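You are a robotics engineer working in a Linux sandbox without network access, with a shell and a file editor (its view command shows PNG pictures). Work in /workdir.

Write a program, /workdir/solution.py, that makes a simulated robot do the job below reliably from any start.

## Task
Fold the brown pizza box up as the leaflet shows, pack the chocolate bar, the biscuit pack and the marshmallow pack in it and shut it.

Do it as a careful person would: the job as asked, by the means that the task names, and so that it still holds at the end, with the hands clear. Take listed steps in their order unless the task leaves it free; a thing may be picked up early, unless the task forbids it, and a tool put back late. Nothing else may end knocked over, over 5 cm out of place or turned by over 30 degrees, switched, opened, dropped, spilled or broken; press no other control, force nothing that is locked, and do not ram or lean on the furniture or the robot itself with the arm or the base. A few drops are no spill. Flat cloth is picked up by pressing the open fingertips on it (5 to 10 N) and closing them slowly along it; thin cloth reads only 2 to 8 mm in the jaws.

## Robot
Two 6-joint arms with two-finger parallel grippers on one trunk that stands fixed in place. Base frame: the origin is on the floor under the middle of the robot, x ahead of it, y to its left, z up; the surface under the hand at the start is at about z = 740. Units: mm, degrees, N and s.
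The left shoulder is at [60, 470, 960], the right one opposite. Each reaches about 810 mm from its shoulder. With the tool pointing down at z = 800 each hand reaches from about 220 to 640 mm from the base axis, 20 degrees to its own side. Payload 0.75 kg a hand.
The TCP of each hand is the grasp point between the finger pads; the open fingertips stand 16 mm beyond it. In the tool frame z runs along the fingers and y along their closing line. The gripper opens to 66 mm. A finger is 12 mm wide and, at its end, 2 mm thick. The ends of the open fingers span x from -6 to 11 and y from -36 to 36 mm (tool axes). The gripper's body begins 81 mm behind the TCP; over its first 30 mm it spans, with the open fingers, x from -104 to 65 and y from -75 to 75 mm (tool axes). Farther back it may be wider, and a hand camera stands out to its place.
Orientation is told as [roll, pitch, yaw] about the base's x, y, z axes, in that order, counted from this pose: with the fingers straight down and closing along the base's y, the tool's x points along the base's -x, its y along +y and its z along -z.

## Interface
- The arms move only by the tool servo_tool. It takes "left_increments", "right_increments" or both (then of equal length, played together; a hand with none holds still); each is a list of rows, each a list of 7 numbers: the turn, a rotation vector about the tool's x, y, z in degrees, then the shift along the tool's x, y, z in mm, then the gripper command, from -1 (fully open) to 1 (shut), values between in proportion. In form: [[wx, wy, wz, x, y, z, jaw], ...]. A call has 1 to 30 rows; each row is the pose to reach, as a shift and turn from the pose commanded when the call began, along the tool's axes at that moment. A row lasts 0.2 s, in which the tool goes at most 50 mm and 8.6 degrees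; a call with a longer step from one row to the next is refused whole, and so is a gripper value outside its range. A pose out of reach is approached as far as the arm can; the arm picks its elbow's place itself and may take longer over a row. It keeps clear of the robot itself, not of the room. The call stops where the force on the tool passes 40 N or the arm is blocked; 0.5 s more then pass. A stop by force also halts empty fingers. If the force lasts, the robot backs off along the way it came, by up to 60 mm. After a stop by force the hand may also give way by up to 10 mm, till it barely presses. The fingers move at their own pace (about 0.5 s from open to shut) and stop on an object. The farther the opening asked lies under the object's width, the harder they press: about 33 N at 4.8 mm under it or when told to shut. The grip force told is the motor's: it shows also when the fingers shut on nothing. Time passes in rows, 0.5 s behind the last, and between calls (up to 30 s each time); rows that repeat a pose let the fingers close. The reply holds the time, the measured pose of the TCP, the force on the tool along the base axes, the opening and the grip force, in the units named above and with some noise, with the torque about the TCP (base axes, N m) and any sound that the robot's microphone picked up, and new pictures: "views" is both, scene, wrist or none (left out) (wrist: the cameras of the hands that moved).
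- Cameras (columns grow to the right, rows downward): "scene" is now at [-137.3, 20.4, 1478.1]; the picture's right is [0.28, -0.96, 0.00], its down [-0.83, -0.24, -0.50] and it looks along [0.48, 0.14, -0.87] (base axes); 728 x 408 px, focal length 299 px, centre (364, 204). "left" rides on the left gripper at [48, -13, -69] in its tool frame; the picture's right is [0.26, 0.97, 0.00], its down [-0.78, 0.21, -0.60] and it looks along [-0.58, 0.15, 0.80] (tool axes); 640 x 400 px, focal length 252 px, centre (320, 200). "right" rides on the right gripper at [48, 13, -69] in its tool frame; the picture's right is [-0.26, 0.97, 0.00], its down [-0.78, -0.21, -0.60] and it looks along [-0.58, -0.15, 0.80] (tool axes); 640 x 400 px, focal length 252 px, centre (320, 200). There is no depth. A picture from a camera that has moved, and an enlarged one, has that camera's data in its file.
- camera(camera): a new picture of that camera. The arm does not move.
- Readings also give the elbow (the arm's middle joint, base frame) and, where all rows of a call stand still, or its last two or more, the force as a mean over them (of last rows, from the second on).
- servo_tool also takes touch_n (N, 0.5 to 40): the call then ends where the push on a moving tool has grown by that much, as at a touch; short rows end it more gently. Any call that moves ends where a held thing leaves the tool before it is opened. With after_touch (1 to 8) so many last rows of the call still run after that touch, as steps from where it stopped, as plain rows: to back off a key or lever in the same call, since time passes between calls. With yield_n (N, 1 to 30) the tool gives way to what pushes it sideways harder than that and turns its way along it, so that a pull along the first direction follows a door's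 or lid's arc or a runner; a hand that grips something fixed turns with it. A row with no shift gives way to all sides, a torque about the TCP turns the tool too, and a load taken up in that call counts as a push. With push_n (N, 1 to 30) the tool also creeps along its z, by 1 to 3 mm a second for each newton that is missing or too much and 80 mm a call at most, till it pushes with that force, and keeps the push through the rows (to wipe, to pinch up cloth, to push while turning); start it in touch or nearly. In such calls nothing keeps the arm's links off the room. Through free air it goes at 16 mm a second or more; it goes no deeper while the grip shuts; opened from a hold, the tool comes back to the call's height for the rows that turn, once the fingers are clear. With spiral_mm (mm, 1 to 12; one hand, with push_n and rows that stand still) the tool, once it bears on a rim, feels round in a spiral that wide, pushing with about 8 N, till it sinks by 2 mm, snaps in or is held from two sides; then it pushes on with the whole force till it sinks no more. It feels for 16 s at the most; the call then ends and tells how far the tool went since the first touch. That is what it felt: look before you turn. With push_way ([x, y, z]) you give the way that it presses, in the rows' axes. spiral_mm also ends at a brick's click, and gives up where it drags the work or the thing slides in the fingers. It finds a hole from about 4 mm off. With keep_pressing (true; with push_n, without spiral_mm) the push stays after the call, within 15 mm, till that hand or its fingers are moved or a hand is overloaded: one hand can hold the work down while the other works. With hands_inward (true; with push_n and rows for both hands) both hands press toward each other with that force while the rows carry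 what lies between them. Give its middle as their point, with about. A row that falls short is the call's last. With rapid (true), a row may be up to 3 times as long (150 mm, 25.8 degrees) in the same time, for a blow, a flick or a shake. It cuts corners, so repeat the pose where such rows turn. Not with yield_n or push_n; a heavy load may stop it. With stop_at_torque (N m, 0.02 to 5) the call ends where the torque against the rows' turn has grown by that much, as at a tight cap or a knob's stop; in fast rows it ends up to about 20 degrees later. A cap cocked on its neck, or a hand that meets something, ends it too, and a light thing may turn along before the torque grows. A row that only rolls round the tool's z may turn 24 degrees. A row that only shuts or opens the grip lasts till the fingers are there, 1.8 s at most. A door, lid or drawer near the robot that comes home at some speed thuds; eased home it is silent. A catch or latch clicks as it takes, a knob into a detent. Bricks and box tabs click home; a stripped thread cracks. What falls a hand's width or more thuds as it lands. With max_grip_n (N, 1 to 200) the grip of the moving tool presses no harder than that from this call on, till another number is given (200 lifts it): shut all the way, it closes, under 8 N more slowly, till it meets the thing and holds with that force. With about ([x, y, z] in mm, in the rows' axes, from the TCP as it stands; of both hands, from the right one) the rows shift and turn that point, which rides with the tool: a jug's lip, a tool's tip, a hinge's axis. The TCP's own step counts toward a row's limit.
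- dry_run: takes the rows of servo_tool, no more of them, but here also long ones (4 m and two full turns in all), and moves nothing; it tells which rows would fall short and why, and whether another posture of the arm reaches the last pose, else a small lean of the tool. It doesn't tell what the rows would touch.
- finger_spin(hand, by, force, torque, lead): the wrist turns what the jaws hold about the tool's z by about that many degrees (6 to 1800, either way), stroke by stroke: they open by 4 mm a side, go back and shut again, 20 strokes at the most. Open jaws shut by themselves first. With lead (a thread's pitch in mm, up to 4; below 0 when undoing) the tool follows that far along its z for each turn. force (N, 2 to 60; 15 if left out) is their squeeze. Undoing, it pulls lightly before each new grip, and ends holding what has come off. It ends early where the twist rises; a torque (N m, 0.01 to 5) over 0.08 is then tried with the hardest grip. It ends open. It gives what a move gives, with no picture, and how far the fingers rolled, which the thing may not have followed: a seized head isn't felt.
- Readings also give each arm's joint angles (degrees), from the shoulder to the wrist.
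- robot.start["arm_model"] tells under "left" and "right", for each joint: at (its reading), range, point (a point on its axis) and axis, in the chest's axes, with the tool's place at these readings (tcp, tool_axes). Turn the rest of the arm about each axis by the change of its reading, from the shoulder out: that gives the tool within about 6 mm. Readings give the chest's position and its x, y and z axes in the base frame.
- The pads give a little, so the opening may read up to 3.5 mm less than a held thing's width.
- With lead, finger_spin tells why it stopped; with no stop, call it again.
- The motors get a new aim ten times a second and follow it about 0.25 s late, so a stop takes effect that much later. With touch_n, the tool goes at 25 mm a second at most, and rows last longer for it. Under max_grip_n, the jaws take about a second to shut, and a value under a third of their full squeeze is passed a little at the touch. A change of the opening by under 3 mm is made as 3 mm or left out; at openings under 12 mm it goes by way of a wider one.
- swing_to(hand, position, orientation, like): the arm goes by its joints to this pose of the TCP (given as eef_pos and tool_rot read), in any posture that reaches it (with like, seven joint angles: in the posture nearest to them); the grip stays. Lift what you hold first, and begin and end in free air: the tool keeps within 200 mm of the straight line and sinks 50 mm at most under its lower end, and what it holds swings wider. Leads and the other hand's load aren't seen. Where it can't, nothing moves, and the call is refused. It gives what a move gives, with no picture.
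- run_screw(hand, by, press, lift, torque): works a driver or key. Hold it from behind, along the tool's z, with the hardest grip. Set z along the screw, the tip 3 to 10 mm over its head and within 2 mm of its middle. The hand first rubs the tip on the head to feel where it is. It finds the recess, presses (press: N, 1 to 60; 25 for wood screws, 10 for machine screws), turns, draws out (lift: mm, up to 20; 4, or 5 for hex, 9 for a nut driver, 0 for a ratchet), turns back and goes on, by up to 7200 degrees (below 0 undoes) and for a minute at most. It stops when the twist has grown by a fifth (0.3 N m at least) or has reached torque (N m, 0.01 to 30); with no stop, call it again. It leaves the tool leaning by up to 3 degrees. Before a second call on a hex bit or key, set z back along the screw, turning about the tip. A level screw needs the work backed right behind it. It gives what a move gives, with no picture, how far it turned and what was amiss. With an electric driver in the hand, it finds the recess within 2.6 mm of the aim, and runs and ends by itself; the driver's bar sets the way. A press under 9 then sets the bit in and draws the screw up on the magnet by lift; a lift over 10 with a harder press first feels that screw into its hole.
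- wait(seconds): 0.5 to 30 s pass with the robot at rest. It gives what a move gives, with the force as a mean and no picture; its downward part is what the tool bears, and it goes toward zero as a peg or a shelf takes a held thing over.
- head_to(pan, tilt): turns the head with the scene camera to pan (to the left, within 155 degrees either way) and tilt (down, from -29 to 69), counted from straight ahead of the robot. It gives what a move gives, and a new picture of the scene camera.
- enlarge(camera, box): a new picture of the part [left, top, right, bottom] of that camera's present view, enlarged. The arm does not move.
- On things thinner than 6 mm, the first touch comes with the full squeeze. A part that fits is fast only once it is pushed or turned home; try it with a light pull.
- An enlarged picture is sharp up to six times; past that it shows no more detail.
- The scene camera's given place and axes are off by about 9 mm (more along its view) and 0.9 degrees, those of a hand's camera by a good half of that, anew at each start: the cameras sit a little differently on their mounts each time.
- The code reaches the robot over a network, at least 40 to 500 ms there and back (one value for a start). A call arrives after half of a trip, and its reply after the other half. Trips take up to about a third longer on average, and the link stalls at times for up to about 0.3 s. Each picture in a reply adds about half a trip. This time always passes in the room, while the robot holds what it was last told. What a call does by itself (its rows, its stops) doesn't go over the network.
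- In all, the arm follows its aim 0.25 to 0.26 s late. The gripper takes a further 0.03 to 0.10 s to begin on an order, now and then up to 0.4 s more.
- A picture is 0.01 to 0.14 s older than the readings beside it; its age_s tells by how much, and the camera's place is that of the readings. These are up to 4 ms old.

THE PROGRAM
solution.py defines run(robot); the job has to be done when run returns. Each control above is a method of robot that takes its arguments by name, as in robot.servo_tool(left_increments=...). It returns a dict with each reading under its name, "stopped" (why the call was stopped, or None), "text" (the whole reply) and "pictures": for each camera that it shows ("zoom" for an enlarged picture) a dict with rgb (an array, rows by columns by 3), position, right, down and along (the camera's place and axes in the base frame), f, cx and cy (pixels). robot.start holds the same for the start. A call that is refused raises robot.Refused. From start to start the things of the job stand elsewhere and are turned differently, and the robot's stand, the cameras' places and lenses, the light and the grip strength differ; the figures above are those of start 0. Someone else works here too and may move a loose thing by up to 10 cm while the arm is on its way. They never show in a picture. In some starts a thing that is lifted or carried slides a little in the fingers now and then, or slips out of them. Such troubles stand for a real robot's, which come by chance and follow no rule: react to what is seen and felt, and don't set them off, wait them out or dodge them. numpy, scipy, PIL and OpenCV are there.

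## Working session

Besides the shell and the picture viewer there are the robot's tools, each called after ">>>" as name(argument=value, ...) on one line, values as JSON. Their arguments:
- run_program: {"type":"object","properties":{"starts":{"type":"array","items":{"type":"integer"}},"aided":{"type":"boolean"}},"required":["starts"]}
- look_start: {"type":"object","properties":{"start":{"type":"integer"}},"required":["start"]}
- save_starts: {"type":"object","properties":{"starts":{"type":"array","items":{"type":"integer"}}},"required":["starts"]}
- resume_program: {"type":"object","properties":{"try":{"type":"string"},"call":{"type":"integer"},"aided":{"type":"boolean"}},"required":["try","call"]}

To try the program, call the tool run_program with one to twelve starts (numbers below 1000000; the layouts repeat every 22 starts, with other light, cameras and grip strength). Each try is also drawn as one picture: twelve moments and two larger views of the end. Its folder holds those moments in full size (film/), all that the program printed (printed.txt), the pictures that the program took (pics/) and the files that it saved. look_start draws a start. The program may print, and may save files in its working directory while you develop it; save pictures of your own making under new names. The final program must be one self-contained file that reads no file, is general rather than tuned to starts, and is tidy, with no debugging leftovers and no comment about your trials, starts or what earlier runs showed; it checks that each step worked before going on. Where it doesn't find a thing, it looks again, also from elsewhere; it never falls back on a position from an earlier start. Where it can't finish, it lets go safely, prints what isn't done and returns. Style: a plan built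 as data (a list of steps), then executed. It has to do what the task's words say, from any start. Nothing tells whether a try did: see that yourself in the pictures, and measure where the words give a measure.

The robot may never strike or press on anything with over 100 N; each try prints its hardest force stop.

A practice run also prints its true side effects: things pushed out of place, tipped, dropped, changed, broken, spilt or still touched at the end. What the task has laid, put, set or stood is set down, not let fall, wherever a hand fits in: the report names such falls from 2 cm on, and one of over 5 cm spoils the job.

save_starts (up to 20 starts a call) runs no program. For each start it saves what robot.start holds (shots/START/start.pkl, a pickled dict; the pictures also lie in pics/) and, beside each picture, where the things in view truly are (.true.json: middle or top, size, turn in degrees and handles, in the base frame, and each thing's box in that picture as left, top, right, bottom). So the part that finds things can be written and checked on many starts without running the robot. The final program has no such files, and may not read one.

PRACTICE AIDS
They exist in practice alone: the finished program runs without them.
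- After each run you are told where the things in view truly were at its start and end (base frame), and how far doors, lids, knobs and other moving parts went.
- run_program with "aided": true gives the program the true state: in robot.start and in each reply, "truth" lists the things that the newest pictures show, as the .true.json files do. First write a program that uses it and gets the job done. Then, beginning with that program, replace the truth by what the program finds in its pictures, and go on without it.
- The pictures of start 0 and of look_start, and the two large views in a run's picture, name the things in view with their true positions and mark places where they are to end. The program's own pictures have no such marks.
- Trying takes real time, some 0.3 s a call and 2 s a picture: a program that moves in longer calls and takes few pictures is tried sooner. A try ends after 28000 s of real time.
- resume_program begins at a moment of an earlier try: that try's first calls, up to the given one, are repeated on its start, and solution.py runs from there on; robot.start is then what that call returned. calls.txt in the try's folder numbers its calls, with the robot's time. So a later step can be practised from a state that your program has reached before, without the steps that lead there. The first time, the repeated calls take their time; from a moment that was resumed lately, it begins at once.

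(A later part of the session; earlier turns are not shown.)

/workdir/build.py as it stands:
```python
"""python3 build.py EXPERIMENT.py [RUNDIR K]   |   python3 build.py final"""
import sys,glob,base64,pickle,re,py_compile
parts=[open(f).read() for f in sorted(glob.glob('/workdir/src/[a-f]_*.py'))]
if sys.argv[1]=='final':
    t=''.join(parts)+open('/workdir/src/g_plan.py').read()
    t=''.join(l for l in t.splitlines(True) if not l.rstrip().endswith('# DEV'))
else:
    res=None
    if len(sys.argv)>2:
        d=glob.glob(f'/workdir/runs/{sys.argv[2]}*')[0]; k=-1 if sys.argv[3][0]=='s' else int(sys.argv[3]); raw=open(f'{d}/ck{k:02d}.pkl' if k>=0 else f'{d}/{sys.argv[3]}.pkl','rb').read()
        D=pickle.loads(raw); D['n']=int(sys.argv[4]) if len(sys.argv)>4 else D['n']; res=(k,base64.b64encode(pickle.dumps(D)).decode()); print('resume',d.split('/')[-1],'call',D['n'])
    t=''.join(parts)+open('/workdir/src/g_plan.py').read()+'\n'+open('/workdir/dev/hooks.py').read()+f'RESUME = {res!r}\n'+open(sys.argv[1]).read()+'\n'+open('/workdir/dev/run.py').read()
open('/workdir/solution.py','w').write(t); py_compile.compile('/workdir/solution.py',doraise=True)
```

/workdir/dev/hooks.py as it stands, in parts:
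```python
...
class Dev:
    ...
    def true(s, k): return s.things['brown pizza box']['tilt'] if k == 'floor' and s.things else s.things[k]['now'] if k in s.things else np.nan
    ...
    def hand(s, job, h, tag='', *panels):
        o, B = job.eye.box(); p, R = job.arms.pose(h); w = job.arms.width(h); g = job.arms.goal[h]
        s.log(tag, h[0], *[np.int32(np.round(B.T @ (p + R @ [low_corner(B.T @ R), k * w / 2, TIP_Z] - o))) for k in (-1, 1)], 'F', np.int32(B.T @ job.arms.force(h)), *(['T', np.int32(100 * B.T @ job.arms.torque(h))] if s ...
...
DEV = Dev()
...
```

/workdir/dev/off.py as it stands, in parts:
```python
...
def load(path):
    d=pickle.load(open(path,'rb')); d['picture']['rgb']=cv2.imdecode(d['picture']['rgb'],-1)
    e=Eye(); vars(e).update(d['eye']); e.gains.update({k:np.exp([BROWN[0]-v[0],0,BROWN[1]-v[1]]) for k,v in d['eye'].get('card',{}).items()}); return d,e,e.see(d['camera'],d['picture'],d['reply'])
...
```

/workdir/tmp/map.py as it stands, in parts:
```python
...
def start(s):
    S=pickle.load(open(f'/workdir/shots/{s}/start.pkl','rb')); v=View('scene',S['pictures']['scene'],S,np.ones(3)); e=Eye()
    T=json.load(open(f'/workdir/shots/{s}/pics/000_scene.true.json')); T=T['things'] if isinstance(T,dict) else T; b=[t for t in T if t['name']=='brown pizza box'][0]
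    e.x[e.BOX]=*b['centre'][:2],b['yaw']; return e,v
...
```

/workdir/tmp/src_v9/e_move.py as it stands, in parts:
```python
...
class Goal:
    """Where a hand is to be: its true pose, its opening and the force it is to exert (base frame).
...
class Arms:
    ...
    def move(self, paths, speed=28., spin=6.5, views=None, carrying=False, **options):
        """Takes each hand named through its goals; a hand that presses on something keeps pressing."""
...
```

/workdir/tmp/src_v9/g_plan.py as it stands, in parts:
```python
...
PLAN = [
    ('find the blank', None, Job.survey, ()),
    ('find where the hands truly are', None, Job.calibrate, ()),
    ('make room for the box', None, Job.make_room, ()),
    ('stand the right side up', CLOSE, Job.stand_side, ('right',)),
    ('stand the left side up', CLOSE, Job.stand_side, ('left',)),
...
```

```bash
cd /workdir; python3 - <<'E'
import json,numpy as np
for n in range(22):
    d={}
    for c in ['scene','left','right']:
        for x in json.load(open(f'/workdir/shots/{n}/pics/000_{c}.true.json'))['things']: d[x['name']]=x
    print(n, np.int32(d['brown pizza box']['centre'][:2]), *[f"{np.int32(d[k]['centre'][:2])} {d[k]['yaw']%180:.0f} r{np.hypot(d[k]['centre'][0]-60,d[k]['centre'][1]-470):.0f}" for k in ('chocolate bar','biscuit pack','marshmallow pack') if k in d])
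E
./L 093_start74 0 60 200 | head -30; grep -h "no longer" -B2 runs/09*/log.txt | grep near | cut -c1-120
```

```text
0 [374 -32] [315 269] 124 r325 [423 298] 111 r402 [528 350] 77 r483
1 [362 -20] [323 336] 59 r295 [520 216] 3 r525 [592 326] 46 r551
2 [416 -28] [250 296] 106 r258 [335 285] 78 r331 [497 266] 111 r482
3 [472 -42] [362 315] 119 r339 [511 312] 88 r478 [621 256] 51 r600
4 [418 -15] [315 324] 135 r294 [441 355] 83 r398 [556 320] 75 r518
5 [372 -40] [275 259] 72 r301 [449 408] 99 r394 [431 251] 173 r431
6 [389  -4] [344 293] 112 r335 [452 337] 95 r414 [551 293] 95 r522
7 [466 -68] [562 355] 2 r515 [369 295] 0 r355 [568 227] 166 r563
8 [ 353 -161] [606 248] 9 r589 [466  71] 145 r569 [650 111] 70 r691
9 [386  -4] [321 344] 24 r290 [450 285] 92 r432 [565 338] 79 r522
10 [385 -90] [308 230] 177 r345 [371 362] 27 r329 [451 258] 176 r445
11 [438 -28] [262 233] 106 r311 [394 261] 70 r394 [570 267] 161 r549
12 [370 -39] [311 282] 112 r314 [531 270] 97 r512 [622 261] 76 r600
13 [470 -28] [381 236] 3 r397 [485 260] 88 r474 [606 256] 144 r586
14 [388 -53] [351 333] 80 r322 [461 275] 65 r446 [577 292] 71 r547
15 [450 -85] [369 263] 92 r372 [543 279] 73 r519 [685 267] 78 r657
16 [392 -30] [338 309] 94 r321 [448 266] 98 r438 [586 280] 36 r559
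17 [379 -68] [324 289] 125 r320 [474 273] 67 r458 [650 206] 102 r646
18 [403 -93] [339 286] 55 r334 [578 252] 89 r562 [480 368] 14 r432
19 [412 -27] [323 265] 82 r333 [432 344] 132 r393 [599 239] 146 r586
20 [461   6] [343 273] 101 r345 [470 279] 45 r452 [623 298] 15 r589
21 [443 -88] [395 243] 85 r405 [465 300] 93 r439 [670 276] 84 r640
0 == 0 find the blank t 0.0
4 sought box [362.9 -152.3 154.5] 0.99 [353.0, -161.0, 741.0] 155.0 0 
4 ck0 box [362.9 -152.3 154.5] 0.99 [353.0, -161.0, 741.0] 155.0 0 
4 == 1 find where the hands truly are t 5.4
10 calibrated [[100, 98, 95, 83, 87], [85, 86, 82, 81, 91]] [1.1 0.1 -0.3 -3.5 1.3 -0.5] [-0.9 -0.1 0.3 0.1 1.8 -0.1]
11 ck1 box [349.3 -164.1 154.8] 0.99 [353.0, -161.0, 741.0] 155.0 0 
11 == 2 make room for the box t 32.9
12 room [414. -16. 178.] [20. 0.1] [610.7 243.6 8.1 79.4] [466.4 67.2 144.7 96.7] [651.9 105.7 67. 92. ]
12 spot [652. 332.] -13.12178354133349 127.87169698876426
13 pack biscuit pack [466.4 67.2 144.3] 0.96 [466. 71. -35.]
13 grasp (20, 1) 0.66
14 near [462.2 67.7 323.6] 1.0 [466. 71. -35.]
15 near [462.3 67. 323.3] 0.98 [466. 71. -35.]
17 gripped l [1 -238 8] [-7 -278 8] F [3 -2 6] w 40.8 g 6.2
18 above l [-65 -561 102] [-56 -600 101] F [8 1 -1] w 40.8 g 5.6
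19 poor hand fit 0.0
21 down l [-66 -559 10] [-57 -599 10] F [1 1 3] w 40.8 g 5.6
25 room [414. -16. 178.] [20. 0.1] [611.4 245.8 8.1 79.7] [659.9 330.1 168. 95.2] [651.1 105.7 67.4 92.5]
25 ck2 box [349.4 -164.2 154.8] 0.99 [353.0, -161.0, 741.0] 155.0 0 
25 == 3 stand the right side up t 69.2
25 station [414. -16. 178.] [349.4 -164.2 154.8] [0.1 0. ]
29 hold [-2.6 5.6 -7.9] l [-30 -86 2] [30 -58 2] F [1 0 10] w 66.0 g 0.1
31 dragged [16.6 16.8 -0. ] [1 -6 9] [13.1 6.3 1.8]
33 dragged [5.7 5.3 -0. ] [-4 -1 8] [15. 8.2 2. ]
35 dragged [-5.8 -5. -0. ] [-1 -2 6] [7.1 1.6 1.9]
37 dragged [-6.9 -5.6 -0. ] [1 0 6] [0.5 -3.7 1.9]
39 dragged [-6.8 -5.3 -0. ] [3 1 8] [-6.2 -8.6 1.7]
41 dragged box [388.3 -85.1 155.2] 1.0 [392.0, -81.0, 742.0] 156.0 0 
45 hold [-2.6 5.6 -7.9] l [-28 -86 1] [32 -58 1] F [-7 3 10] w 66.0 g 0.1
47 dragged [15.5 16.3 -0. ] [-2 -5 10] [13.4 5.5 2.3]
534 near [598.8 240.8   8.5] 0.89 [ 606.  248. -171.]
535 near [570.3 204.8 -10.1] 0.35 [ 641.  208. -174.]
509 near [277.9 255.4 252. ] 0.78 [ 275.  259. -108.]
510 near [302.5 214.6 258.6] 0.35 [ 291.  190. -108.]
611 near [442.9 335.8 275.3] 1.0 [452. 337. -85.]
612 near [400.8 362.6 281.9] 0.63 [409. 370. -84.]
468 near [302.  239.  177.6] 0.76 [309. 230.  -4.]
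469 near [336.7 275.2 175.1] -0.77 [346. 146.  -1.]
```

```bash
cd /workdir; ls runs/093_start74/film; python3 - <<'E'
import pickle
d=pickle.load(open('/workdir/shots/0/start.pkl','rb'))
print(d['arm_model']['left'])
E
```

```text
00_0s.png
01_39s.png
02_89s.png
03_134s.png
04_217s.png
05_345s.png
06_536s.png
07_707s.png
08_871s.png
09_1023s.png
10_1191s.png
11_1277s.png
{'at': [17.93, -0.63, 0.0, 99.92, -0.07, 81.53, 17.83], 'range': [[-175.0, 175.0], [-104.0, 70.0], [0.0, 0.0], [2.0, 178.0], [-175.0, 175.0], [-105.0, 126.0], [-175.0, 175.0]], 'point': [[60.0, 470.0, -48.0], [60.0, 470.0, 0.0], [60.0, 470.0, 0.0], [113.5, 452.7, 300.6], [301.3, 391.9, 268.3], [395.2, 361.6, 252.2], [393.8, 362.1, 147.5]], 'axis': [[0.0, 0.0, -1.0], [0.3078, 0.9514, 0.0], [0.0, 0.0, 0.0], [0.3078, 0.9514, 0.0], [-0.939, 0.3038, 0.1615], [0.308, 0.9514, 0.0011], [0.0133, -0.0055, 0.9999]], 'slides': [False, False, False, False, False, False, False], 'tcp': [392.6, 362.7, 52.5], 'tool_axes': [[-0.9999, 0.0011, 0.0125], [0.0012, 1.0, 0.0055], [-0.0125, 0.0055, -0.9999]]}
```

```bash
cd /workdir; for s in 209 116 22; do echo "## $s"; ./L 093_start$s 380 620 150 | sed -n '/== 13/,/== 14/p' | grep -v "stage\|excess" | head -24; done; echo; grep -h "pinched.* [rl]w " runs/093*/log.txt | sed 's/  */ /g; s/\[ /[/g'
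```

```text
## 209
462 == 13 fold the right wing t 961.6
466 hold [0. 5. -8.7] l [-32 3 2] [34 3 2] F [2 -1 8] w 65.8 g 0.1
470 hold [0. -5. -8.7] r [11 215 0] [-13 216 0] F [-3 -1 9] w 23.9 g 0.0
472 dragged [-2.5 -3.3 3. ] [1 0 4] [-3 0 7] [-2. -4. 1.] [4.4 -2.8 2.3]
474 dragged [-3. -2.8 2.7] [-3 6 10] [-3 1 7] [-4.6 -6.9 1.2] [4.7 -3. 2.4]
476 dragged [-3.9 -2.1 2.2] [-1 5 10] [-5 0 7] [-8. -9. 1.4] [4.9 -2.5 2.5]
478 dragged [-4.1 -2.2 2.2] [3 1 7] [-5 0 13] [-11.5 -11.4 1.5] [7. -3.7 2.7]
480 dragged [-4.3 -1.7 1.9] [5 0 8] [-4 0 10] [-15.3 -13. 1.6] [7.7 -4.6 2.5]
482 dragged box [422.5 -42.3 180.1] 0.97 [422.0, -40.0, 742.0] 180.0 0 inner 90~1/87 flap 54~0/52 rbe 84~2/84 lbe 86~0/85 lw 104~0/101
487 hold [0. 5. -8.7] l [-31 23 2] [34 22 2] F [-5 7 20] w 65.7 g 0.1
487 base [0. 0. -1.] [0. -1. 0.]
495 seat -2.0 -43 r [144 273 -1] [78 274 2] F [-1 -1 21] w 65.9 g 0.6 rw 0.3
502 rolled r [142 272 29] [76 272 29] F [-4 -2 -2] w 65.9 g 0.0 rw 17.0
513 seat -1.6 -35 r [145 272 0] [79 273 2] F [0 0 20] w 65.9 g 0.1 rw 17.0
520 rolled r [144 272 27] [78 272 27] F [-4 -2 -2] w 65.9 g 0.1 rw 28.5
521 pried box [422. -41.6 180.2] 0.88 [421.0, -40.0, 741.0] 180.0 0 inner 90~1/87 flap 54~0/52 rbe 84~2/84 rw 28~1/28 lbe 86~0/85 lw 104~0/101
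522 pinched r [98 274 31] [91 274 31] F [9 4 3] w 6.9 g 5.8 rw 59.8
525 STOP stopped in row 7 (right hand): the held thing left the tool; the commanded pose is now the measured one
527 bent 130 r [68 274 21] [68 274 21] F [4 1 0] w 0.0 g 24.0 rw 31.3
527 TROUBLE perform stand_wing stand bend Failed: the right wing has slipped from the fingers
527 exc l [134 -392 241] [111 -453 240] F [1 0 -2] w 65.9 g 0.0
527 exc r [68 274 21] [68 274 21] F [4 1 0] w 0.0 g 24.0
527 box [422. -41.6 180.2] 0.88 [446.0, -36.0, 742.0] 182.0 0 inner 90~1/87 back -0~1/2 lid 0~2/-2 flap 54~0/52 rbe 84~2/83 rw 50~10/31 lbe 86~0/85 lw
534 hold [0. 5. -8.7] l [-34 3 2] [32 3 2] F [-1 2 10] w 65.9 g 0.1
## 116
421 == 13 fold the right wing t 974.2
425 hold [0. 5. -8.7] l [-33 3 1] [33 3 1] F [-5 5 8] w 65.7 g 0.1
429 hold [0. -3.7 -9.3] r [16 216 1] [-8 216 0] F [0 0 8] w 23.6 g 0.1
431 dragged [-3.5 -3.9 2.7] [-1 3 7] [-8 -2 10] [-3.1 -4.8 1.8] [5.7 -1.7 2.5]
433 dragged [-3.8 -3.3 2.1] [-1 5 8] [-7 0 14] [-6.5 -8.4 2.1] [8.7 -4.5 2.7]
435 dragged [-3.9 -3.1 2. ] [4 1 9] [-10 0 15] [-10.4 -11.5 2.1] [11.9 -6.9 3. ]
437 dragged [-4.5 -1.6 0.8] [0 3 6] [-7 2 13] [-13.7 -13.4 2. ] [10.2 -7.6 3. ]
439 dragged box [422.4 -42.7 181.3] 0.97 [430.0, -45.0, 741.0] 181.0 0 back 1~1/0 lid -2~1/-0 flap 54~0/52 rbe 83~2/84 lbe 86~1/85 lw 101~1/98
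444 hold [0. 5. -8.7] l [-34 22 1] [32 22 0] F [-8 12 21] w 66.0 g 0.3
444 base [0. -0.1 -1. ] [0. -1. 0.1]
446 hand off right [1.9 0.7 -0.1] 0.91
455 seat -1.7 -55 r [144 275 -1] [78 274 1] F [-8 -2 26] w 66.0 g 0.0 rw 0.2
462 rolled r [142 272 29] [76 272 29] F [-3 -1 -2] w 66.0 g 0.0 rw 18.0
472 seat -1.8 -39 r [145 274 -1] [79 273 1] F [-2 0 23] w 66.0 g 0.1 rw 18.0
479 rolled r [145 272 28] [79 272 28] F [-4 -2 -2] w 66.0 g 0.0 rw 29.2
480 pried box [420.5 -40.8 181.4] 0.89 [428.0, -43.0, 741.0] 181.0 0 flap 54~0/52 rbe 83~2/84 rw 28~1/29 lbe 86~0/85 lw 101~0/98
481 pinched r [96 274 31] [92 274 31] F [13 5 11] w 3.7 g 31.9 rw 50.9
484 STOP stopped in row 5 (right hand): the held thing left the tool; the commanded pose is now the measured one
486 bent 130 r [68 273 22] [68 273 22] F [0 0 0] w 0.0 g 25.1 rw 28.6
486 TROUBLE perform stand_wing stand bend Failed: the right wing has slipped from the fingers
486 exc l [127 -393 239] [103 -454 239] F [0 0 0] w 65.7 g 0.1
486 exc r [68 273 22] [68 273 22] F [0 0 0] w 0.0 g 25.1
486 box [420.5 -40.8 181.4] 0.89 [466.0, -45.0, 741.0] 182.0 0 lid -0~2/-1 flap 54~0/52 rbe 83~2/84 rw 50~10/29 lbe 86~0/85 lw 101~0/98
494 hold [0. 5. -8.7] l [-32 3 1] [34 2 1] F [-4 5 12] w 65.7 g 0.0
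## 22
437 == 13 fold the right wing t 1110.6
441 hold [0. 5. -8.7] l [-33 4 1] [33 4 1] F [-3 5 10] w 66.0 g 0.2
446 hold [0. -3.7 -9.3] r [14 216 1] [-9 216 1] F [-2 -4 9] w 23.9 g 0.6
448 dragged [-2.6 -3.4 3.4] [1 1 9] [-7 0 9] [-2.3 -5.5 1.8] [8. -1.3 2.5]
450 dragged [-3.7 -3.2 2.6] [4 0 12] [-9 -1 14] [-5.7 -9. 1.7] [11.6 -3.9 2.5]
452 dragged [-4.5 -2.9 2. ] [2 2 11] [-13 -1 13] [-9.5 -12.1 1.7] [13.6 -6.2 2.6]
454 dragged [-4.1 -0.4 0.6] [2 2 8] [-4 0 9] [-12.6 -12.4 1.4] [9.9 -5.8 2.3]
456 dragged box [421.7 -43.8 181.2] 0.96 [425.0, -43.0, 742.0] 181.0 0 back 1~1/0 flap 54~0/52 rbe 85~2/85 ls 92~0/91 lbe 87~1/87 lw 98~1/95
461 hold [0. 5. -8.7] l [-34 22 1] [32 22 1] F [-6 9 21] w 66.0 g 0.0
461 base [0. 0. -1.] [-0. 1. 0.]
468 seat -2.1 -33 r [78 274 2] [144 273 -1] F [-1 0 22] w 66.0 g 0.1 rw 0.2
475 rolled r [78 271 27] [143 271 27] F [-4 -2 -2] w 65.5 g 0.1 rw 18.0
483 seat -1.8 -36 r [80 275 1] [146 275 0] F [-1 0 18] w 65.8 g 0.5 rw 18.0
490 rolled r [77 273 29] [143 273 29] F [-3 -1 -2] w 66.0 g 0.0 rw 28.7
491 pried box [420.5 -42.2 181.4] 0.94 [424.0, -42.0, 741.0] 181.0 0 flap 54~0/52 rbe 85~2/85 rw 27~1/29 ls 92~0/91 lbe 87~0/87 lw 98~0/95
492 pinched r [88 273 33] [90 273 33] F [5 1 0] w 2.1 g 26.7 rw 88.4
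496 bent 130 r [69 272 25] [71 272 26] F [6 3 7] w 1.8 g 27.5 rw 126.0
498 bent 168 r [53 272 2] [61 272 8] F [5 0 19] w 10.1 g 8.0 rw 164.2
501 held r [53 272 2] [61 272 8] F [1 0 16] w 10.3 g 8.5 rw 164.1
503 bent 125 r [69 272 22] [71 272 24] F [-6 -1 0] w 2.5 g 7.0 rw 124.8
505 bent 102 r [82 273 30] [83 273 30] F [-4 -1 -1] w 1.8 g 27.5 rw 101.8
508 gauge right wing 96.3 0.15 97.0 98.0
508 ck13 box [420.7 -42.5 181. ] 0.92 [424.0, -42.0, 742.0] 181.0 0 lid 2~1/1 flap 54~0/52 rbe 85~2/85 rw 96~3/98 ls 92~0/91 lbe 87~0/87 lw 98~0/95
508 == 14 raise the back wall t 1275.4

383 pinched r [-89 273 32] [-87 273 32] F [-9 -3 -2] w 2.0 g 33.1 lw 88.7
455 pinched r [89 272 33] [87 272 33] F [2 1 2] w 2.0 g 33.4 rw 87.9
405 pinched r [-91 271 35] [-89 271 35] F [-9 -5 -3] w 1.9 g 32.3 lw 90.7
481 pinched r [96 274 31] [92 274 31] F [13 5 11] w 3.7 g 31.9 rw 50.9
562 pinched r [91 272 32] [89 272 32] F [7 1 1] w 1.9 g 32.1 rw 89.0
369 pinched r [-90 272 33] [-88 272 33] F [-8 -4 -2] w 1.9 g 22.4 lw 90.4
436 pinched r [89 273 34] [87 273 34] F [6 2 11] w 1.9 g 22.2 rw 88.8
403 pinched r [-88 274 32] [-86 274 32] F [-5 -3 -1] w 2.3 g 30.0 lw 85.7
492 pinched r [90 273 32] [88 273 32] F [2 2 0] w 2.0 g 29.8 rw 87.9
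402 pinched r [-89 273 34] [-88 273 34] F [-6 -4 -2] w 1.9 g 33.2 lw 87.0
474 pinched r [87 273 34] [85 273 34] F [3 2 3] w 2.2 g 32.7 rw 86.0
429 pinched r [-90 272 33] [-88 272 33] F [-9 -3 -2] w 1.8 g 30.5 lw 90.0
516 pinched r [91 272 32] [89 272 32] F [5 2 1] w 1.8 g 33.2 rw 88.8
441 pinched r [-91 273 34] [-89 273 34] F [-8 -3 -1] w 1.9 g 31.7 lw 88.0
526 pinched r [91 274 32] [89 274 32] F [6 4 6] w 1.9 g 31.7 rw 89.4
457 pinched r [-91 271 33] [-90 271 33] F [-10 -6 -4] w 1.9 g 32.0 lw 89.8
544 pinched r [90 273 32] [88 273 32] F [6 4 6] w 1.9 g 32.0 rw 89.4
446 pinched r [-90 272 33] [-88 272 33] F [-7 -4 -1] w 2.0 g 32.8 lw 87.5
522 pinched r [98 274 31] [91 274 31] F [9 4 3] w 6.9 g 5.8 rw 59.8
596 pinched r [90 273 33] [88 273 33] F [5 1 4] w 2.0 g 33.4 rw 88.6
421 pinched r [-91 273 32] [-89 273 32] F [-10 -5 -4] w 1.8 g 27.0 lw 89.0
492 pinched r [88 273 33] [90 273 33] F [5 1 0] w 2.1 g 26.7 rw 88.4
455 pinched r [-91 273 34] [-89 273 34] F [-5 -3 0] w 2.0 g 33.0 lw 86.9
521 pinched r [88 273 33] [90 273 33] F [7 4 11] w 1.7 g 32.9 rw 88.6
410 pinched r [-91 272 35] [-89 272 35] F [-8 -6 -2] w 1.8 g 31.2 lw 89.0
484 pinched r [88 273 32] [90 273 32] F [3 2 2] w 2.1 g 31.0 rw 87.6
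```

```bash
cd /workdir; for r in 091 092 093; do echo "# $r"; for d in runs/${r}_*; do [ -f $d/log.txt ] && grep -h -B3 "pinched.* [rl]w " $d/log.txt | grep -E "rolled|pinched" | sed 's/  */ /g; s/\[ /[/g' | awk '{ if ($2=="rolled") r=$NF; else printf "%s>%s(%s,%s) ", r, $NF, $4, $6 }' ; echo; done; done 2>/dev/null | grep -v '^$'; grep -n "stand_wing" -A2 tmp/src_v7/f_job.py | head; grep -n "first, path, opening" tmp/src_v7/f_job.py
```

```text
# 091
# 092
32.4>87.7([-88,32]) 29.8>89.9([91,33]) 
33.1>88.9([-90,33]) 29.1>88.7([92,33]) 
31.4>86.7([-88,32]) 29.7>88.6([89,31]) 
29.4>76.2([-94,34]) 29.4>90.2([-90,30]) 29.9>87.3([87,33]) 
35.3>89.2([-89,34]) 31.0>89.0([89,31]) 
29.8>90.1([-91,33]) 28.2>89.5([94,30]) 
32.0>89.6([-91,32]) 28.4>89.9([92,31]) 
30.4>89.5([-91,34]) 31.2>89.0([88,32]) 
32.9>88.5([-92,33]) 39.8>89.9([93,30]) 39.8>90.7([87,34]) 
27.9>74.3([-93,35]) 27.9>89.9([-87,30]) 28.4>89.9([94,32]) 
31.3>89.4([-90,33]) 28.7>89.5([93,30]) 28.7>90.5([-89,34]) 
29.4>89.2([-89,31]) 31.0>89.2([93,31]) 
# 093
35.8>88.7([-89,32]) 29.4>87.9([89,33]) 
34.7>90.7([-91,35]) 29.2>50.9([96,31]) 39.3>89.0([91,32]) 
35.2>90.4([-90,33]) 28.7>88.8([89,34]) 
31.0>85.7([-88,32]) 37.2>87.9([90,32]) 
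29.1>87.0([-89,34]) 29.0>86.0([87,34]) 
32.4>90.0([-90,33]) 32.7>88.8([91,32]) 
29.0>88.0([-91,34]) 31.9>89.4([91,32]) 
35.6>89.8([-91,33]) 30.3>89.4([90,32]) 
28.7>87.5([-90,33]) 28.5>59.8([98,31]) 31.3>88.6([90,33]) 
35.4>89.0([-91,32]) 28.7>88.4([88,33]) 
27.0>86.9([-91,34]) 28.5>88.6([88,33]) 
37.6>89.0([-91,35]) 30.9>87.6([88,32]) 
676:    def stand_wing(self, side):
677-        self.stand(Crease(side + ' wing', (87.3 * SIDES[side], 272), SIDES[side] * X, 43.2, 35), (0, 25), 164, 102)
678-
--
683:            self.stand_wing('left')
684-        self.hold('left', np.array([-25, 0, CARD]), Y, 20)
685-
376:        first, path, opening = crease.length * np.sin(np.radians(rest)) - min(5, rest / 5), [], None
```

```bash
cd /workdir; grep -h -B2 -A3 "pinched.* lw 7" runs/092*/log.txt | sed 's/  */ /g; s/\[ /[/g' | cut -c1-170; echo; grep -h "pinched.* [rl]w " runs/09[02]*/log.txt runs/08[6-9]*/log.txt | sed 's/  */ /g; s/\[ /[/g' | awk '{printf "%s %s F%s,%s,%s w%s %s %s | ", $4,$6,$11,$12,$13,$15,$18,$19; if (NR%4==0) print ""}'
```

```text
423 rolled r [-145 273 28] [-79 272 28] F [5 2 0] w 65.8 g 0.1 lw 29.4
424 pried box [414.2 -42.7 175.2] 0.94 [413.0, -41.0, 741.0] 175.0 0 back 1~1/0 lid -2~1/-0 flap 54~1/52 rbe 84~1/83 lbe 85~1/84 lw 28~2/29
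425 pinched r [-94 275 34] [-88 275 34] F [-10 -3 -1] w 5.5 g 4.1 lw 76.2
428 bent 130 r [-70 274 29] [-63 274 25] F [0 0 6] w 7.6 g 11.2 lw 100.4
430 bent 168 r [-57 275 11] [-54 275 9] F [-2 1 18] w 3.2 g 10.4 lw 130.8
431 excess 0.9 r [-57 275 11] [-54 275 9] F [-2 1 18] w 3.2 g 10.4 lw 130.8
--
436 rolled r [-143 272 28] [-77 272 28] F [5 3 0] w 66.0 g 0.1 lw 27.9
437 pried box [416.9 -20.3 173.3] 0.96 [421.0, -15.0, 741.0] 174.0 0 back 1~1/0 lid -1~2/-0 flap 54~1/52 rbe 84~2/83 lbe 86~1/84 lw 27~2/28
438 pinched r [-93 276 35] [-88 276 35] F [-8 -4 -3] w 5.4 g 4.1 lw 74.3
441 bent 130 r [-69 274 30] [-63 274 26] F [1 1 9] w 7.5 g 11.3 lw 100.2
443 bent 168 r [-56 276 11] [-53 276 9] F [0 1 18] w 3.1 g 10.2 lw 129.5
444 excess 1.2 r [-56 276 11] [-53 276 9] F [0 1 18] w 3.1 g 10.2 lw 129.5

[-88 32] F[-6,-4,-2] w2.0 lw 87.7 | [91 33] F[7,1,1] w1.8 rw 89.9 | [-90 33] F[-9,-5,-3] w2.2 lw 88.9 | [92 33] F[6,2,0] w2.2 rw 88.7 | 
[-88 32] F[-5,-1,-3] w2.0 lw 86.7 | [89 31] F[4,2,1] w2.0 rw 88.6 | [-94 34] F[-10,-3,-1] w5.5 lw 76.2 | [-90 30] F[-9,-4,-3] w1.8 lw 90.2 | 
[87 33] F[2,2,0] w2.0 rw 87.3 | [-89 34] F[-10,-4,-4] w1.8 lw 89.2 | [89 31] F[7,3,0] w1.8 rw 89.0 | [-91 33] F[-9,-5,-3] w1.8 lw 90.1 | 
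[94 30] F[6,1,1] w1.9 rw 89.5 | [-91 32] F[-9,-6,-3] w1.8 lw 89.6 | [92 31] F[7,3,1] w1.9 rw 89.9 | [-91 34] F[-7,-5,-4] w1.9 lw 89.5 | 
[88 32] F[0,-1,-4] w1.9 rw 89.0 | [-92 33] F[-8,-4,-3] w2.4 lw 88.5 | [93 30] F[6,1,0] w1.9 rw 89.9 | [87 34] F[3,1,0] w1.9 rw 90.7 | 
[-93 35] F[-8,-4,-3] w5.4 lw 74.3 | [-87 30] F[-9,-5,-4] w1.7 lw 89.9 | [94 32] F[7,2,1] w2.0 rw 89.9 | [-90 33] F[-8,-3,-4] w1.7 lw 89.4 | 
[93 30] F[5,2,0] w2.0 rw 89.5 | [-89 34] F[-9,-4,-3] w1.7 lw 90.5 | [-89 31] F[-9,-4,-3] w1.8 lw 89.2 | [93 31] F[6,2,1] w1.8 rw 89.2 | 
[-92 34] F[-10,-4,-3] w1.9 lw 90.0 | [92 30] F[8,3,1] w1.9 rw 89.8 | [-91 33] F[-9,-4,-3] w2.0 lw 89.3 | [91 32] F[7,2,2] w1.8 rw 89.8 | 
[-91 33] F[-9,-4,-3] w1.8 lw 89.6 | [91 31] F[7,1,1] w1.8 rw 89.3 | [-90 33] F[-9,-3,-3] w2.0 lw 89.6 | [92 31] F[6,1,0] w2.0 rw 89.0 | 
[-91 33] F[-10,-4,-3] w1.8 lw 89.9 | [91 31] F[7,0,1] w1.8 rw 89.5 | [-92 34] F[-9,-4,-2] w2.2 lw 89.7 | [90 32] F[8,2,2] w1.8 rw 89.4 | 
[-90 32] F[-10,-3,-4] w1.7 lw 89.0 | [91 31] F[7,1,2] w2.0 rw 89.9 | [-91 32] F[-9,-3,-3] w1.9 lw 89.2 | [91 32] F[5,1,1] w1.9 rw 88.8 | 
[-90 32] F[-9,-4,-4] w1.9 lw 88.9 | [-88 34] F[-7,-3,-1] w1.9 lw 89.3 | [94 30] F[6,0,1] w1.9 rw 89.9 | [-90 33] F[-7,-4,-2] w2.0 lw 88.3 | 
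[91 31] F[7,2,0] w2.0 rw 89.9 | [-89 32] F[-8,-4,-2] w1.7 lw 89.7 | [-91 33] F[-9,-5,-4] w2.1 lw 88.6 | [92 31] F[7,2,1] w1.9 rw 89.9 | 
[-90 33] F[-7,-3,-5] w2.0 lw 88.2 | [93 31] F[6,1,1] w2.0 rw 88.8 | 
```

```bash
cd /workdir; ./L 093_start209 527 600 130 | grep -v "stage" | head -40; ./L 093_start96 500 640 200 | sed -n '/== 14/,/== 15/p'
```

```text
527 bent 130 r [68 274 21] [68 274 21] F [4 1 0] w 0.0 g 24.0 rw 31.3
527 TROUBLE perform stand_wing stand bend Failed: the right wing has slipped from the fingers
527 exc l [134 -392 241] [111 -453 240] F [1 0 -2] w 65.9 g 0.0
527 exc r [68 274 21] [68 274 21] F [4 1 0] w 0.0 g 24.0
527 box [422. -41.6 180.2] 0.88 [446.0, -36.0, 742.0] 182.0 0 inner 90~1/87 back -0~1/2 lid 0~2/-2 flap 54~0/52 rbe 84~2/83 rw 50~
534 hold [0. 5. -8.7] l [-34 3 2] [32 3 2] F [-1 2 10] w 65.9 g 0.1
538 hold [0. -3.7 -9.3] r [14 215 1] [-11 214 1] F [-2 0 10] w 24.4 g 0.5
540 dragged [-13.1 -3.5 0.3] [2 0 9] [5 1 7] [-8.8 -9.2 1.4] [0.5 1.6 2. ]
542 dragged [-4.8 -0.5 0.4] [2 2 7] [3 1 9] [-11.3 -10.7 1.4] [-0. 2.4 1.9]
544 dragged box [422.7 -43.5 181.5] 0.94 [422.0, -42.0, 742.0] 182.0 0 inner 90~1/87 back 1~1/0 lid -1~1/-0 flap 54~0/52 rbe 84~2/
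548 hold [0. 5. -8.7] l [-31 24 1] [35 24 1] F [-1 3 19] w 65.9 g 0.1
548 base [0. 0. -1.] [0. -1. 0.]
557 seat -1.8 -45 r [144 274 0] [78 275 2] F [-6 -3 21] w 65.2 g 0.0 rw 31.2
561 rolled r [144 273 29] [78 273 29] F [-3 -1 -2] w 65.7 g 0.1 rw 31.2
568 seat -1.8 -29 r [144 273 0] [79 273 2] F [0 0 20] w 65.4 g 0.1 rw 31.2
572 rolled r [143 273 28] [77 273 28] F [-4 -2 -2] w 65.9 g 0.0 rw 31.3
579 seat -1.8 -24 r [144 272 0] [79 272 3] F [2 0 19] w 65.7 g 0.0 rw 31.3
583 rolled r [143 272 28] [78 272 28] F [-3 -2 -3] w 65.8 g 0.1 rw 31.4
590 seat -1.8 -29 r [144 272 0] [78 273 3] F [-1 0 21] w 65.2 g 0.0 rw 31.3
594 rolled r [144 272 27] [78 272 27] F [-3 -1 -2] w 65.7 g 0.1 rw 31.3
595 pried box [421.4 -43.5 180.9] 0.9 [421.0, -41.0, 741.0] 181.0 0 inner 90~1/87 back 1~1/1 lid -1~1/-1 flap 54~0/52 rbe 84~2/83 
596 pinched r [90 273 33] [88 273 33] F [5 1 4] w 2.0 g 33.4 rw 88.6
600 bent 130 r [69 271 29] [67 271 28] F [5 2 13] w 2.0 g 32.9 rw 126.1
500 == 14 raise the back wall t 1104.2
500 station [414. -28. 178.] [414.1 -30.2 178. ] [0. 0.]
500 gauge left wing 96.1 0.15 98.9 96.2
504 hold [0. 5. -8.7] l [-57 0 3] [9 0 3] F [0 1 19] w 65.7 g 0.0
504 base [0. -0.7 -0.7] [0. 0.7 -0.7] [np.float64(0.7), 0.5, np.float64(0.8)]
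504 [[9, -53, 123, 74, 48, -139], [23, -67, 117, 44, 42, -92], [38, -67, 101, 13, 54, -51], [48, -58, 82, -1, 75, -31], [56, -39, 51, -9, 102, -22]]
507 wing r [82 245 26] [85 245 26] F [0 0 3] w 2.1 g 16.0 rw 99.6 back 0.6 lid -0.6
508 TEXT ['right hand out of reach, approached as far as the arm can: row 24 (row 24: the arm would meet the other arm; short by 3.0 mm and 0.0 degrees)']
508 TROUBLE perform lift_lid move Stopped: a move ended early: right hand out of reach, approached as far as the arm can: row 24 (row 24: the arm would meet the other arm; short by 3.0 mm and 0.0 degr
508 exc l [-56 1 3] [9 1 3] F [0 0 19] w 65.7 g 0.0
508 exc r [81 74 143] [83 74 143] F [6 10 -5] w 2.4 g 15.6
508 box [414.3 -30. 178.3] 0.79 [418.0, -25.0, 742.0] 179.0 0 back -1~1/84 lid 0~1/-1 flap 54~0/52 rbe 85~2/83 rw 97~3/99 lbe 86~0/89 lw 97~1/96
509 TEXT ['left hand out of reach, approached as far as the arm can: row 1 (row 1: the arm would meet the other arm; short by 9.0 mm and 1.0 degrees)']
510 TEXT ['right hand out of reach, approached as far as the arm can: row 11 (row 11: joint 5 at its end (1 is at the shoulder); short by 8.0 mm and 0.0 degrees)']
512 station [418. -28. 180.] [409.7 -25.5 178.5] [0. 0.]
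516 hold [0. 5. -8.7] l [-34 5 3] [32 4 3] F [-2 2 10] w 65.7 g 0.0
518 dragged [3.6 0.1 0. ] [-6 3 8] [2.6 -0.3 0.1]
520 dragged box [414.5 -28. 178.4] 0.79 [419.0, -22.0, 742.0] 179.0 0 back 14~1/16 lid -1~1/-2 flap 54~0/52 rbe 85~2/84 rw 98~3/99 lbe 86~0/85 lw 96~0/96
520 gauge left wing 94.8 0.14 96.4 96.2
525 hold [0. 5. -8.7] l [-55 -1 3] [11 -1 2] F [-8 11 20] w 65.7 g 0.1
525 base [0. -0.7 -0.7] [0. 0.7 -0.7] [np.float64(1.7), 0.5, np.float64(1.0)]
525 [[12, -54, 121, 70, 46, -133], [25, -67, 114, 37, 43, -85], [39, -65, 99, 10, 57, -47], [49, -55, 78, -3, 80, -30], [57, -35, 46, -10, 108, -22]]
528 wing r [83 237 59] [85 237 60] F [0 1 2] w 2.1 g 16.2 rw 100.2 back 16.4 lid -1.8
529 TEXT ['right hand out of reach, approached as far as the arm can: row 13 (row 13: the arm would meet the other arm; short by 3.0 mm and 1.0 degrees)']
529 TROUBLE perform lift_lid move Stopped: a move ended early: right hand out of reach, approached as far as the arm can: row 13 (row 13: the arm would meet the other arm; short by 3.0 mm and 1.0 degr
529 exc l [-54 -1 3] [11 -2 3] F [-4 4 23] w 65.7 g 0.5
529 exc r [82 77 144] [84 77 144] F [8 13 -6] w 2.1 g 15.2
529 box [413.9 -27.1 178.6] 0.76 [417.0, -21.0, 742.0] 179.0 0 back 14~1/85 lid -1~2/-3 flap 54~0/52 rbe 85~2/84 rw 98~3/99 lbe 86~0/89 lw 95~1/96
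531 TEXT ['right hand out of reach, approached as far as the arm can: row 10 (row 10: joint 5 at its end (1 is at the shoulder); short by 13.0 mm and 0.0 degrees)']
533 station [418. -40. 180.] [411.2 -4.9 180.1] [0. 0.]
536 hold [0. 3.7 -9.3] l [-32 4 3] [34 3 3] F [5 -4 9] w 65.4 g 0.0
538 dragged [-8.7 -2.9 -0. ] [-5 9 6] [-7.3 -5.1 -0.3]
540 dragged [-4.6 -3.2 -0. ] [0 4 8] [-10.9 -8.7 -0.5]
542 dragged box [421.7 -36.8 180.9] 0.77 [426.0, -31.0, 741.0] 181.0 0 back 20~1/22 lid -0~1/-2 flap 54~0/52 rbe 85~2/83 rw 99~3/99 lbe 86~0/85 lw 96~0/96
546 hold [0. 5. -8.7] l [-57 0 3] [8 -1 3] F [-5 6 18] w 65.1 g 0.1
546 base [0. -0.7 -0.7] [0. 0.7 -0.7] [np.float64(2.4), 0.5, np.float64(1.0)]
546 [[9, -53, 117, 63, 49, -131], [22, -65, 111, 35, 46, -88], [36, -64, 97, 9, 59, -52], [47, -56, 79, -4, 79, -34], [56, -36, 49, -12, 106, -26]]
549 wing r [83 230 75] [85 230 75] F [0 0 2] w 2.4 g 11.4 rw 99.4 back 22.1 lid -1.5
551 up r [81 73 144] [83 72 144] F [7 11 -5] w 2.4 g 12.2 rw 99.3 back 84.8 lid 0.0
552 left r [60 178 147] [90 175 150] F [0 -1 -3] w 30.3 g 0.1 rw 98.9 back 27.9 lid -2.4
555 ck14 box [421.9 -36.5 181. ] 0.76 [426.0, -31.0, 741.0] 181.0 0 back 25~1/28 lid -0~1/-2 flap 54~0/52 rbe 85~2/84 rw 100~3/99 lbe 86~0/85 lw 96~0/96
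555 == 15 pack the chocolate bar t 1260.9
```

```bash
cd /workdir; sed -n '522,526p' runs/093_start209/calls.txt | cut -c1-600; grep -h "pinched" runs/09[023]*/log.txt | sed 's/  */ /g; s/\[ /[/g' | awk '{k=$17; w=$14; for(i=1;i<=NF;i++) if($i=="w"){w=$(i+1); g=$(i+3); k=$(i+4); a=$(i+5)}; n[k]++; if (w>2.5 || w<1.5|| g<18) print k,w,g,a} END{for(k in n) print k,n[k]}'; ls runs/093_start209/pics | sed -n '1,400p' | tr '\n' ' ' | grep -o "5[12][0-9]_[a-z]*.png" | tr '\n' ' '
```

```text
522 1074.2 s servo_tool
523 1080.8 s servo_tool
524 1081.6 s servo_tool
525 1084.2 s servo_tool
526 1086.0 s servo_tool
ls 6.8 1.7 73.8
ls 4.8 3.0 79.9
lw 5.5 4.1 76.2
ls 5.0 4.3 78.5
lw 2.4 11.9 88.5
lw 5.4 4.1 74.3
ls 5.0 4.8 79.2
flap 4.8 3.5 76.8
ls 2.8 4.4 87.4
rw 3.7 31.9 50.9
rs 3.0 14.7 84.8
ls 2.4 7.0 88.9
flap 5.6 2.5 72.4
flap 4.9 3.4 76.6
ls 4.2 3.7 82.5
rw 6.9 5.8 59.8
flap 3.0 26.9 56.2
ls 4.4 4.1 80.6
inner 24
ls 25
lw 27
rs 24
flap 25
rw 27
511_right.png 514_zoom.png 516_zoom.png 520_zoom.png 524_zoom.png 526_zoom.png 528_zoom.png 
```

```bash
cd /workdir; grep -H "pinched" runs/093*/log.txt | sed 's/  */ /g; s/\[ /[/g' | awk '{for(i=1;i<=NF;i++) if($i=="w"){w=$(i+1); g=$(i+3)}; if (w>2.5 || g<18) print}'; ls dev | tr '\n' ' '; cat $(ls -t dev/x*.py | head -1); ./L 093_start74 100 175 150 | sed -n '/== 4/,/== 5/p' | grep -v "stage\|dragged"
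```

```text
runs/093_start113/log.txt:146 pinched r [-93 57 36] [-91 57 36] F [-10 -8 -4] w 2.8 g 4.4 ls 87.4
runs/093_start116/log.txt:481 pinched r [96 274 31] [92 274 31] F [13 5 11] w 3.7 g 31.9 rw 50.9
runs/093_start120/log.txt:70 pinched r [95 32 40] [98 32 40] F [3 0 -1] w 3.0 g 14.7 rs 84.8
runs/093_start120/log.txt:130 pinched r [-90 56 37] [-93 56 37] F [-11 -6 -5] w 2.4 g 7.0 ls 88.9
runs/093_start125/log.txt:338 pinched r [1 344 31] [1 338 31] F [2 4 1] w 5.6 g 2.5 flap 72.4
runs/093_start140/log.txt:391 pinched r [-2 340 32] [-2 335 32] F [5 6 5] w 4.9 g 3.4 flap 76.6
runs/093_start209/log.txt:188 pinched r [-94 58 35] [-90 58 35] F [-11 -9 -6] w 4.2 g 3.7 ls 82.5
runs/093_start209/log.txt:522 pinched r [98 274 31] [91 274 31] F [9 4 3] w 6.9 g 5.8 rw 59.8
runs/093_start22/log.txt:311 pinched r [0 353 34] [0 350 34] F [9 11 10] w 3.0 g 26.9 flap 56.2
runs/093_start74/log.txt:206 pinched r [-95 60 36] [-91 60 36] F [-9 -9 -5] w 4.4 g 4.1 ls 80.6
all.py body.py cal1.py cal2.py cal3.py e1.py e10.py e11.py e12.py e13.py e14.py e15.py e2.py e3.py e4.py e5.py e6.py e7.py e8.py e9.py fake.py fake2.py fake8.py fake9.py hooks.py ident.py kin.py lib0.py lib1.py m.py mkset.py model.py mont.py off.py packs.py pry.py run.py sub.py t.py t1.py ti.py ti0.py tp.py tq.py trace.py tuck.py vis0.py x1.py x2.py x3.py x4.py x5.py x6.py x7.py x75.py x77.py x78.py x8.py x85.py x86.py x9.py x90.py def dump(job):
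    for k,(pan,tilt) in enumerate(HEAD):
        r = job.arms.call('head_to', pan=pan, tilt=tilt); DEV.keep(job, 'scene', r['pictures']['scene'], {})
PLAN[:] = PLAN[:2] + [('dump', None, dump, ())]
152 == 4 stand the left side up t 301.9
152 station [414. -16. 178.] [417.6 -15.7 177.7] [0.1 1. ]
156 hold [0. 6.2 -7.9] l [-31 -126 0] [34 -127 0] F [-1 1 19] w 65.6 g 0.1
156 base [0. -0.3 -0.9] [0. 0.9 -0.3]
166 seat -1.3 -30 r [-147 62 -2] [-81 61 1] F [2 1 20] w 65.3 g 0.0 ls 0.4
173 rolled r [-148 58 27] [-83 58 26] F [7 5 1] w 65.6 g 0.1 ls 8.7
```

```bash
cd /workdir; cat > dev/x94.py <<'E'
def relatch(job):
    a, h = job.arms, 'right'
    DEV.hand(job, h, 'before', 'left side')
    a.move({h: [Goal(), Goal(), Goal()]}); DEV.hand(job, h, 'waited', 'left side')
    a.move({h: [Goal(width=3.2), Goal(), Goal()]}); DEV.hand(job, h, 'asked 3.2', 'left side')
    a.move({h: [Goal(width=0), Goal(), Goal()]}); DEV.hand(job, h, 'asked 0', 'left side')
    a.move({h: [Goal(width=0), Goal(), Goal()]}, max_grip_n=30); DEV.hand(job, h, 'max 30', 'left side')
    a.move({h: [Goal(width=0), Goal(), Goal()]}, max_grip_n=200); DEV.hand(job, h, 'max 200', 'left side')
PLAN[:] = [('relatch', None, relatch, ())]
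E
python3 build.py dev/x94.py 093_start209 s188
```

```text
resume 093_start209 call 188
```

>>> resume_program(try="093_start209", call=188, aided=true)

```text
start 209: the program ran to its end; ended at 372 s after 6 calls; force stops 0; side effects: treat box front is still touched; treat box left side is still touched; picture: runs/094_start209/film.png
truly, at the start (base frame, mm): brown pizza box middle [438.0, -28.0, 741.0], turned 166.0 degrees; chocolate bar middle [262.0, 233.0, 748.0], turned -74.0 degrees; brown pizza box inside top [438.0, -30.0, 743.0], turned 166.0 degrees; biscuit pack middle [394.0, 261.0, 751.0], turned -110.0 degrees; marshmallow pack middle [570.0, 266.0, 751.0], turned 161.0 degrees; brown pizza box right side middle [325.0, 1.0, 741.0], turned to 0.0 degrees (shut 90.0, open 0.0); brown pizza box right back ear middle [295.0, -117.0, 741.0], turned to 0.0 degrees (shut 90.0, open 0.0); brown pizza box back wall middle [408.0, -147.0, 741.0], turned to -0.0 degrees (shut 90.0, open 0.0); brown pizza box inner wall middle [483.0, 146.0, 741.0], turned to 0.0 degrees (shut 90.0, open 0.0); brown pizza box wall top middle [476.0, 118.0, 741.0], turned to 0.0 degrees (shut 90.0, open 0.0); brown pizza box right front ear middle [356.0, 120.0, 741.0], turned to -0.0 degrees (shut 90.0, open 0.0); brown pizza box front wall middle [469.0, 90.0, 741.0], turned to -0.0 degrees (shut 90.0, open 0.0); brown pizza box left side middle [552.0, -58.0, 741.0], turned to 0.0 degrees (shut 90.0, open 0.0); brown pizza box right lid wing middle [274.0, -237.0, 741.0], turned to 0.0 degrees (shut 90.0, open 0.0); brown pizza box left back ear middle [521.0, -175.0, 741.0], turned to 0.0 degrees (shut 90.0, open 0.0); brown pizza box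 lid middle [379.0, -260.0, 741.0], turned to -0.0 degrees (shut 90.0, open 0.0)
truly, at the end (base frame, mm): brown pizza box middle [407.0, -44.0, 746.0], turned 174.0 degrees; chocolate bar middle [262.0, 233.0, 748.0], turned -74.0 degrees; brown pizza box inside top [407.0, -46.0, 747.0], turned 174.0 degrees; biscuit pack middle [394.0, 261.0, 751.0], turned -110.0 degrees; marshmallow pack middle [570.0, 266.0, 751.0], turned 161.0 degrees; brown pizza box front wall middle [420.0, 77.0, 742.0], turned to 2.3 degrees (shut 90.0, open 0.0); brown pizza box wall top middle [424.0, 106.0, 741.0], turned to 0.7 degrees (shut 90.0, open 0.0); brown pizza box inner wall middle [427.0, 134.0, 742.0], turned to -0.0 degrees (shut 90.0, open 0.0); brown pizza box left side middle [501.0, -53.0, 771.0], turned to 83.0 degrees (shut 90.0, open 0.0); brown pizza box left back ear middle [488.0, -174.0, 776.0], turned to 0.0 degrees (shut 90.0, open 0.0); brown pizza box left front ear middle [514.0, 68.0, 766.0], turned to 1.4 degrees (shut 90.0, open 0.0); brown pizza box right front ear middle [309.0, 83.0, 767.0], turned to -42.9 degrees (shut 90.0, open 0.0); brown pizza box back wall middle [394.0, -166.0, 750.0], turned to -2.2 degrees (shut 90.0, open 0.0); brown pizza box right side middle [317.0, -33.0, 771.0], turned to 91.3 degrees (shut 90.0, open 0.0); brown pizza box left lid wing middle [487.0, -297.0, 749.0], turned to 0.1 degrees (shut 90.0, open 0.0); brown pizza box right back ear middle [285.0, -144.0, 776.0], turned to -43.2 degrees (shut 90.0, open 0.0)
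truly, parts that move: brown pizza box right side turns from 90 (shut) to 0 (open) degrees: 0 at the start, 0 to 162.1 on the way, 91.3 at the end; brown pizza box right back ear turns from 90 (shut) to 0 (open) degrees: 0 at the start, -77.7 to 0 on the way, -43.2 at the end; brown pizza box back wall turns from 90 (shut) to 0 (open) degrees: -0 at the start, -2.2 to -0 on the way, -2.2 at the end; brown pizza box inner wall turns from 90 (shut) to 0 (open) degrees: 0 at the start, 0 to 0 on the way, -0 at the end; brown pizza box wall top turns from 90 (shut) to 0 (open) degrees: 0 at the start, 0 to 0.8 on the way, 0.7 at the end; brown pizza box right front ear turns from 90 (shut) to 0 (open) degrees: -0 at the start, -77.3 to -0 on the way, -42.9 at the end; brown pizza box front wall turns from 90 (shut) to 0 (open) degrees: -0 at the start, -0 to 2.3 on the way, 2.3 at the end; brown pizza box left side turns from 90 (shut) to 0 (open) degrees: 0 at the start, 0 to 83 on the way, 83 at the end
```

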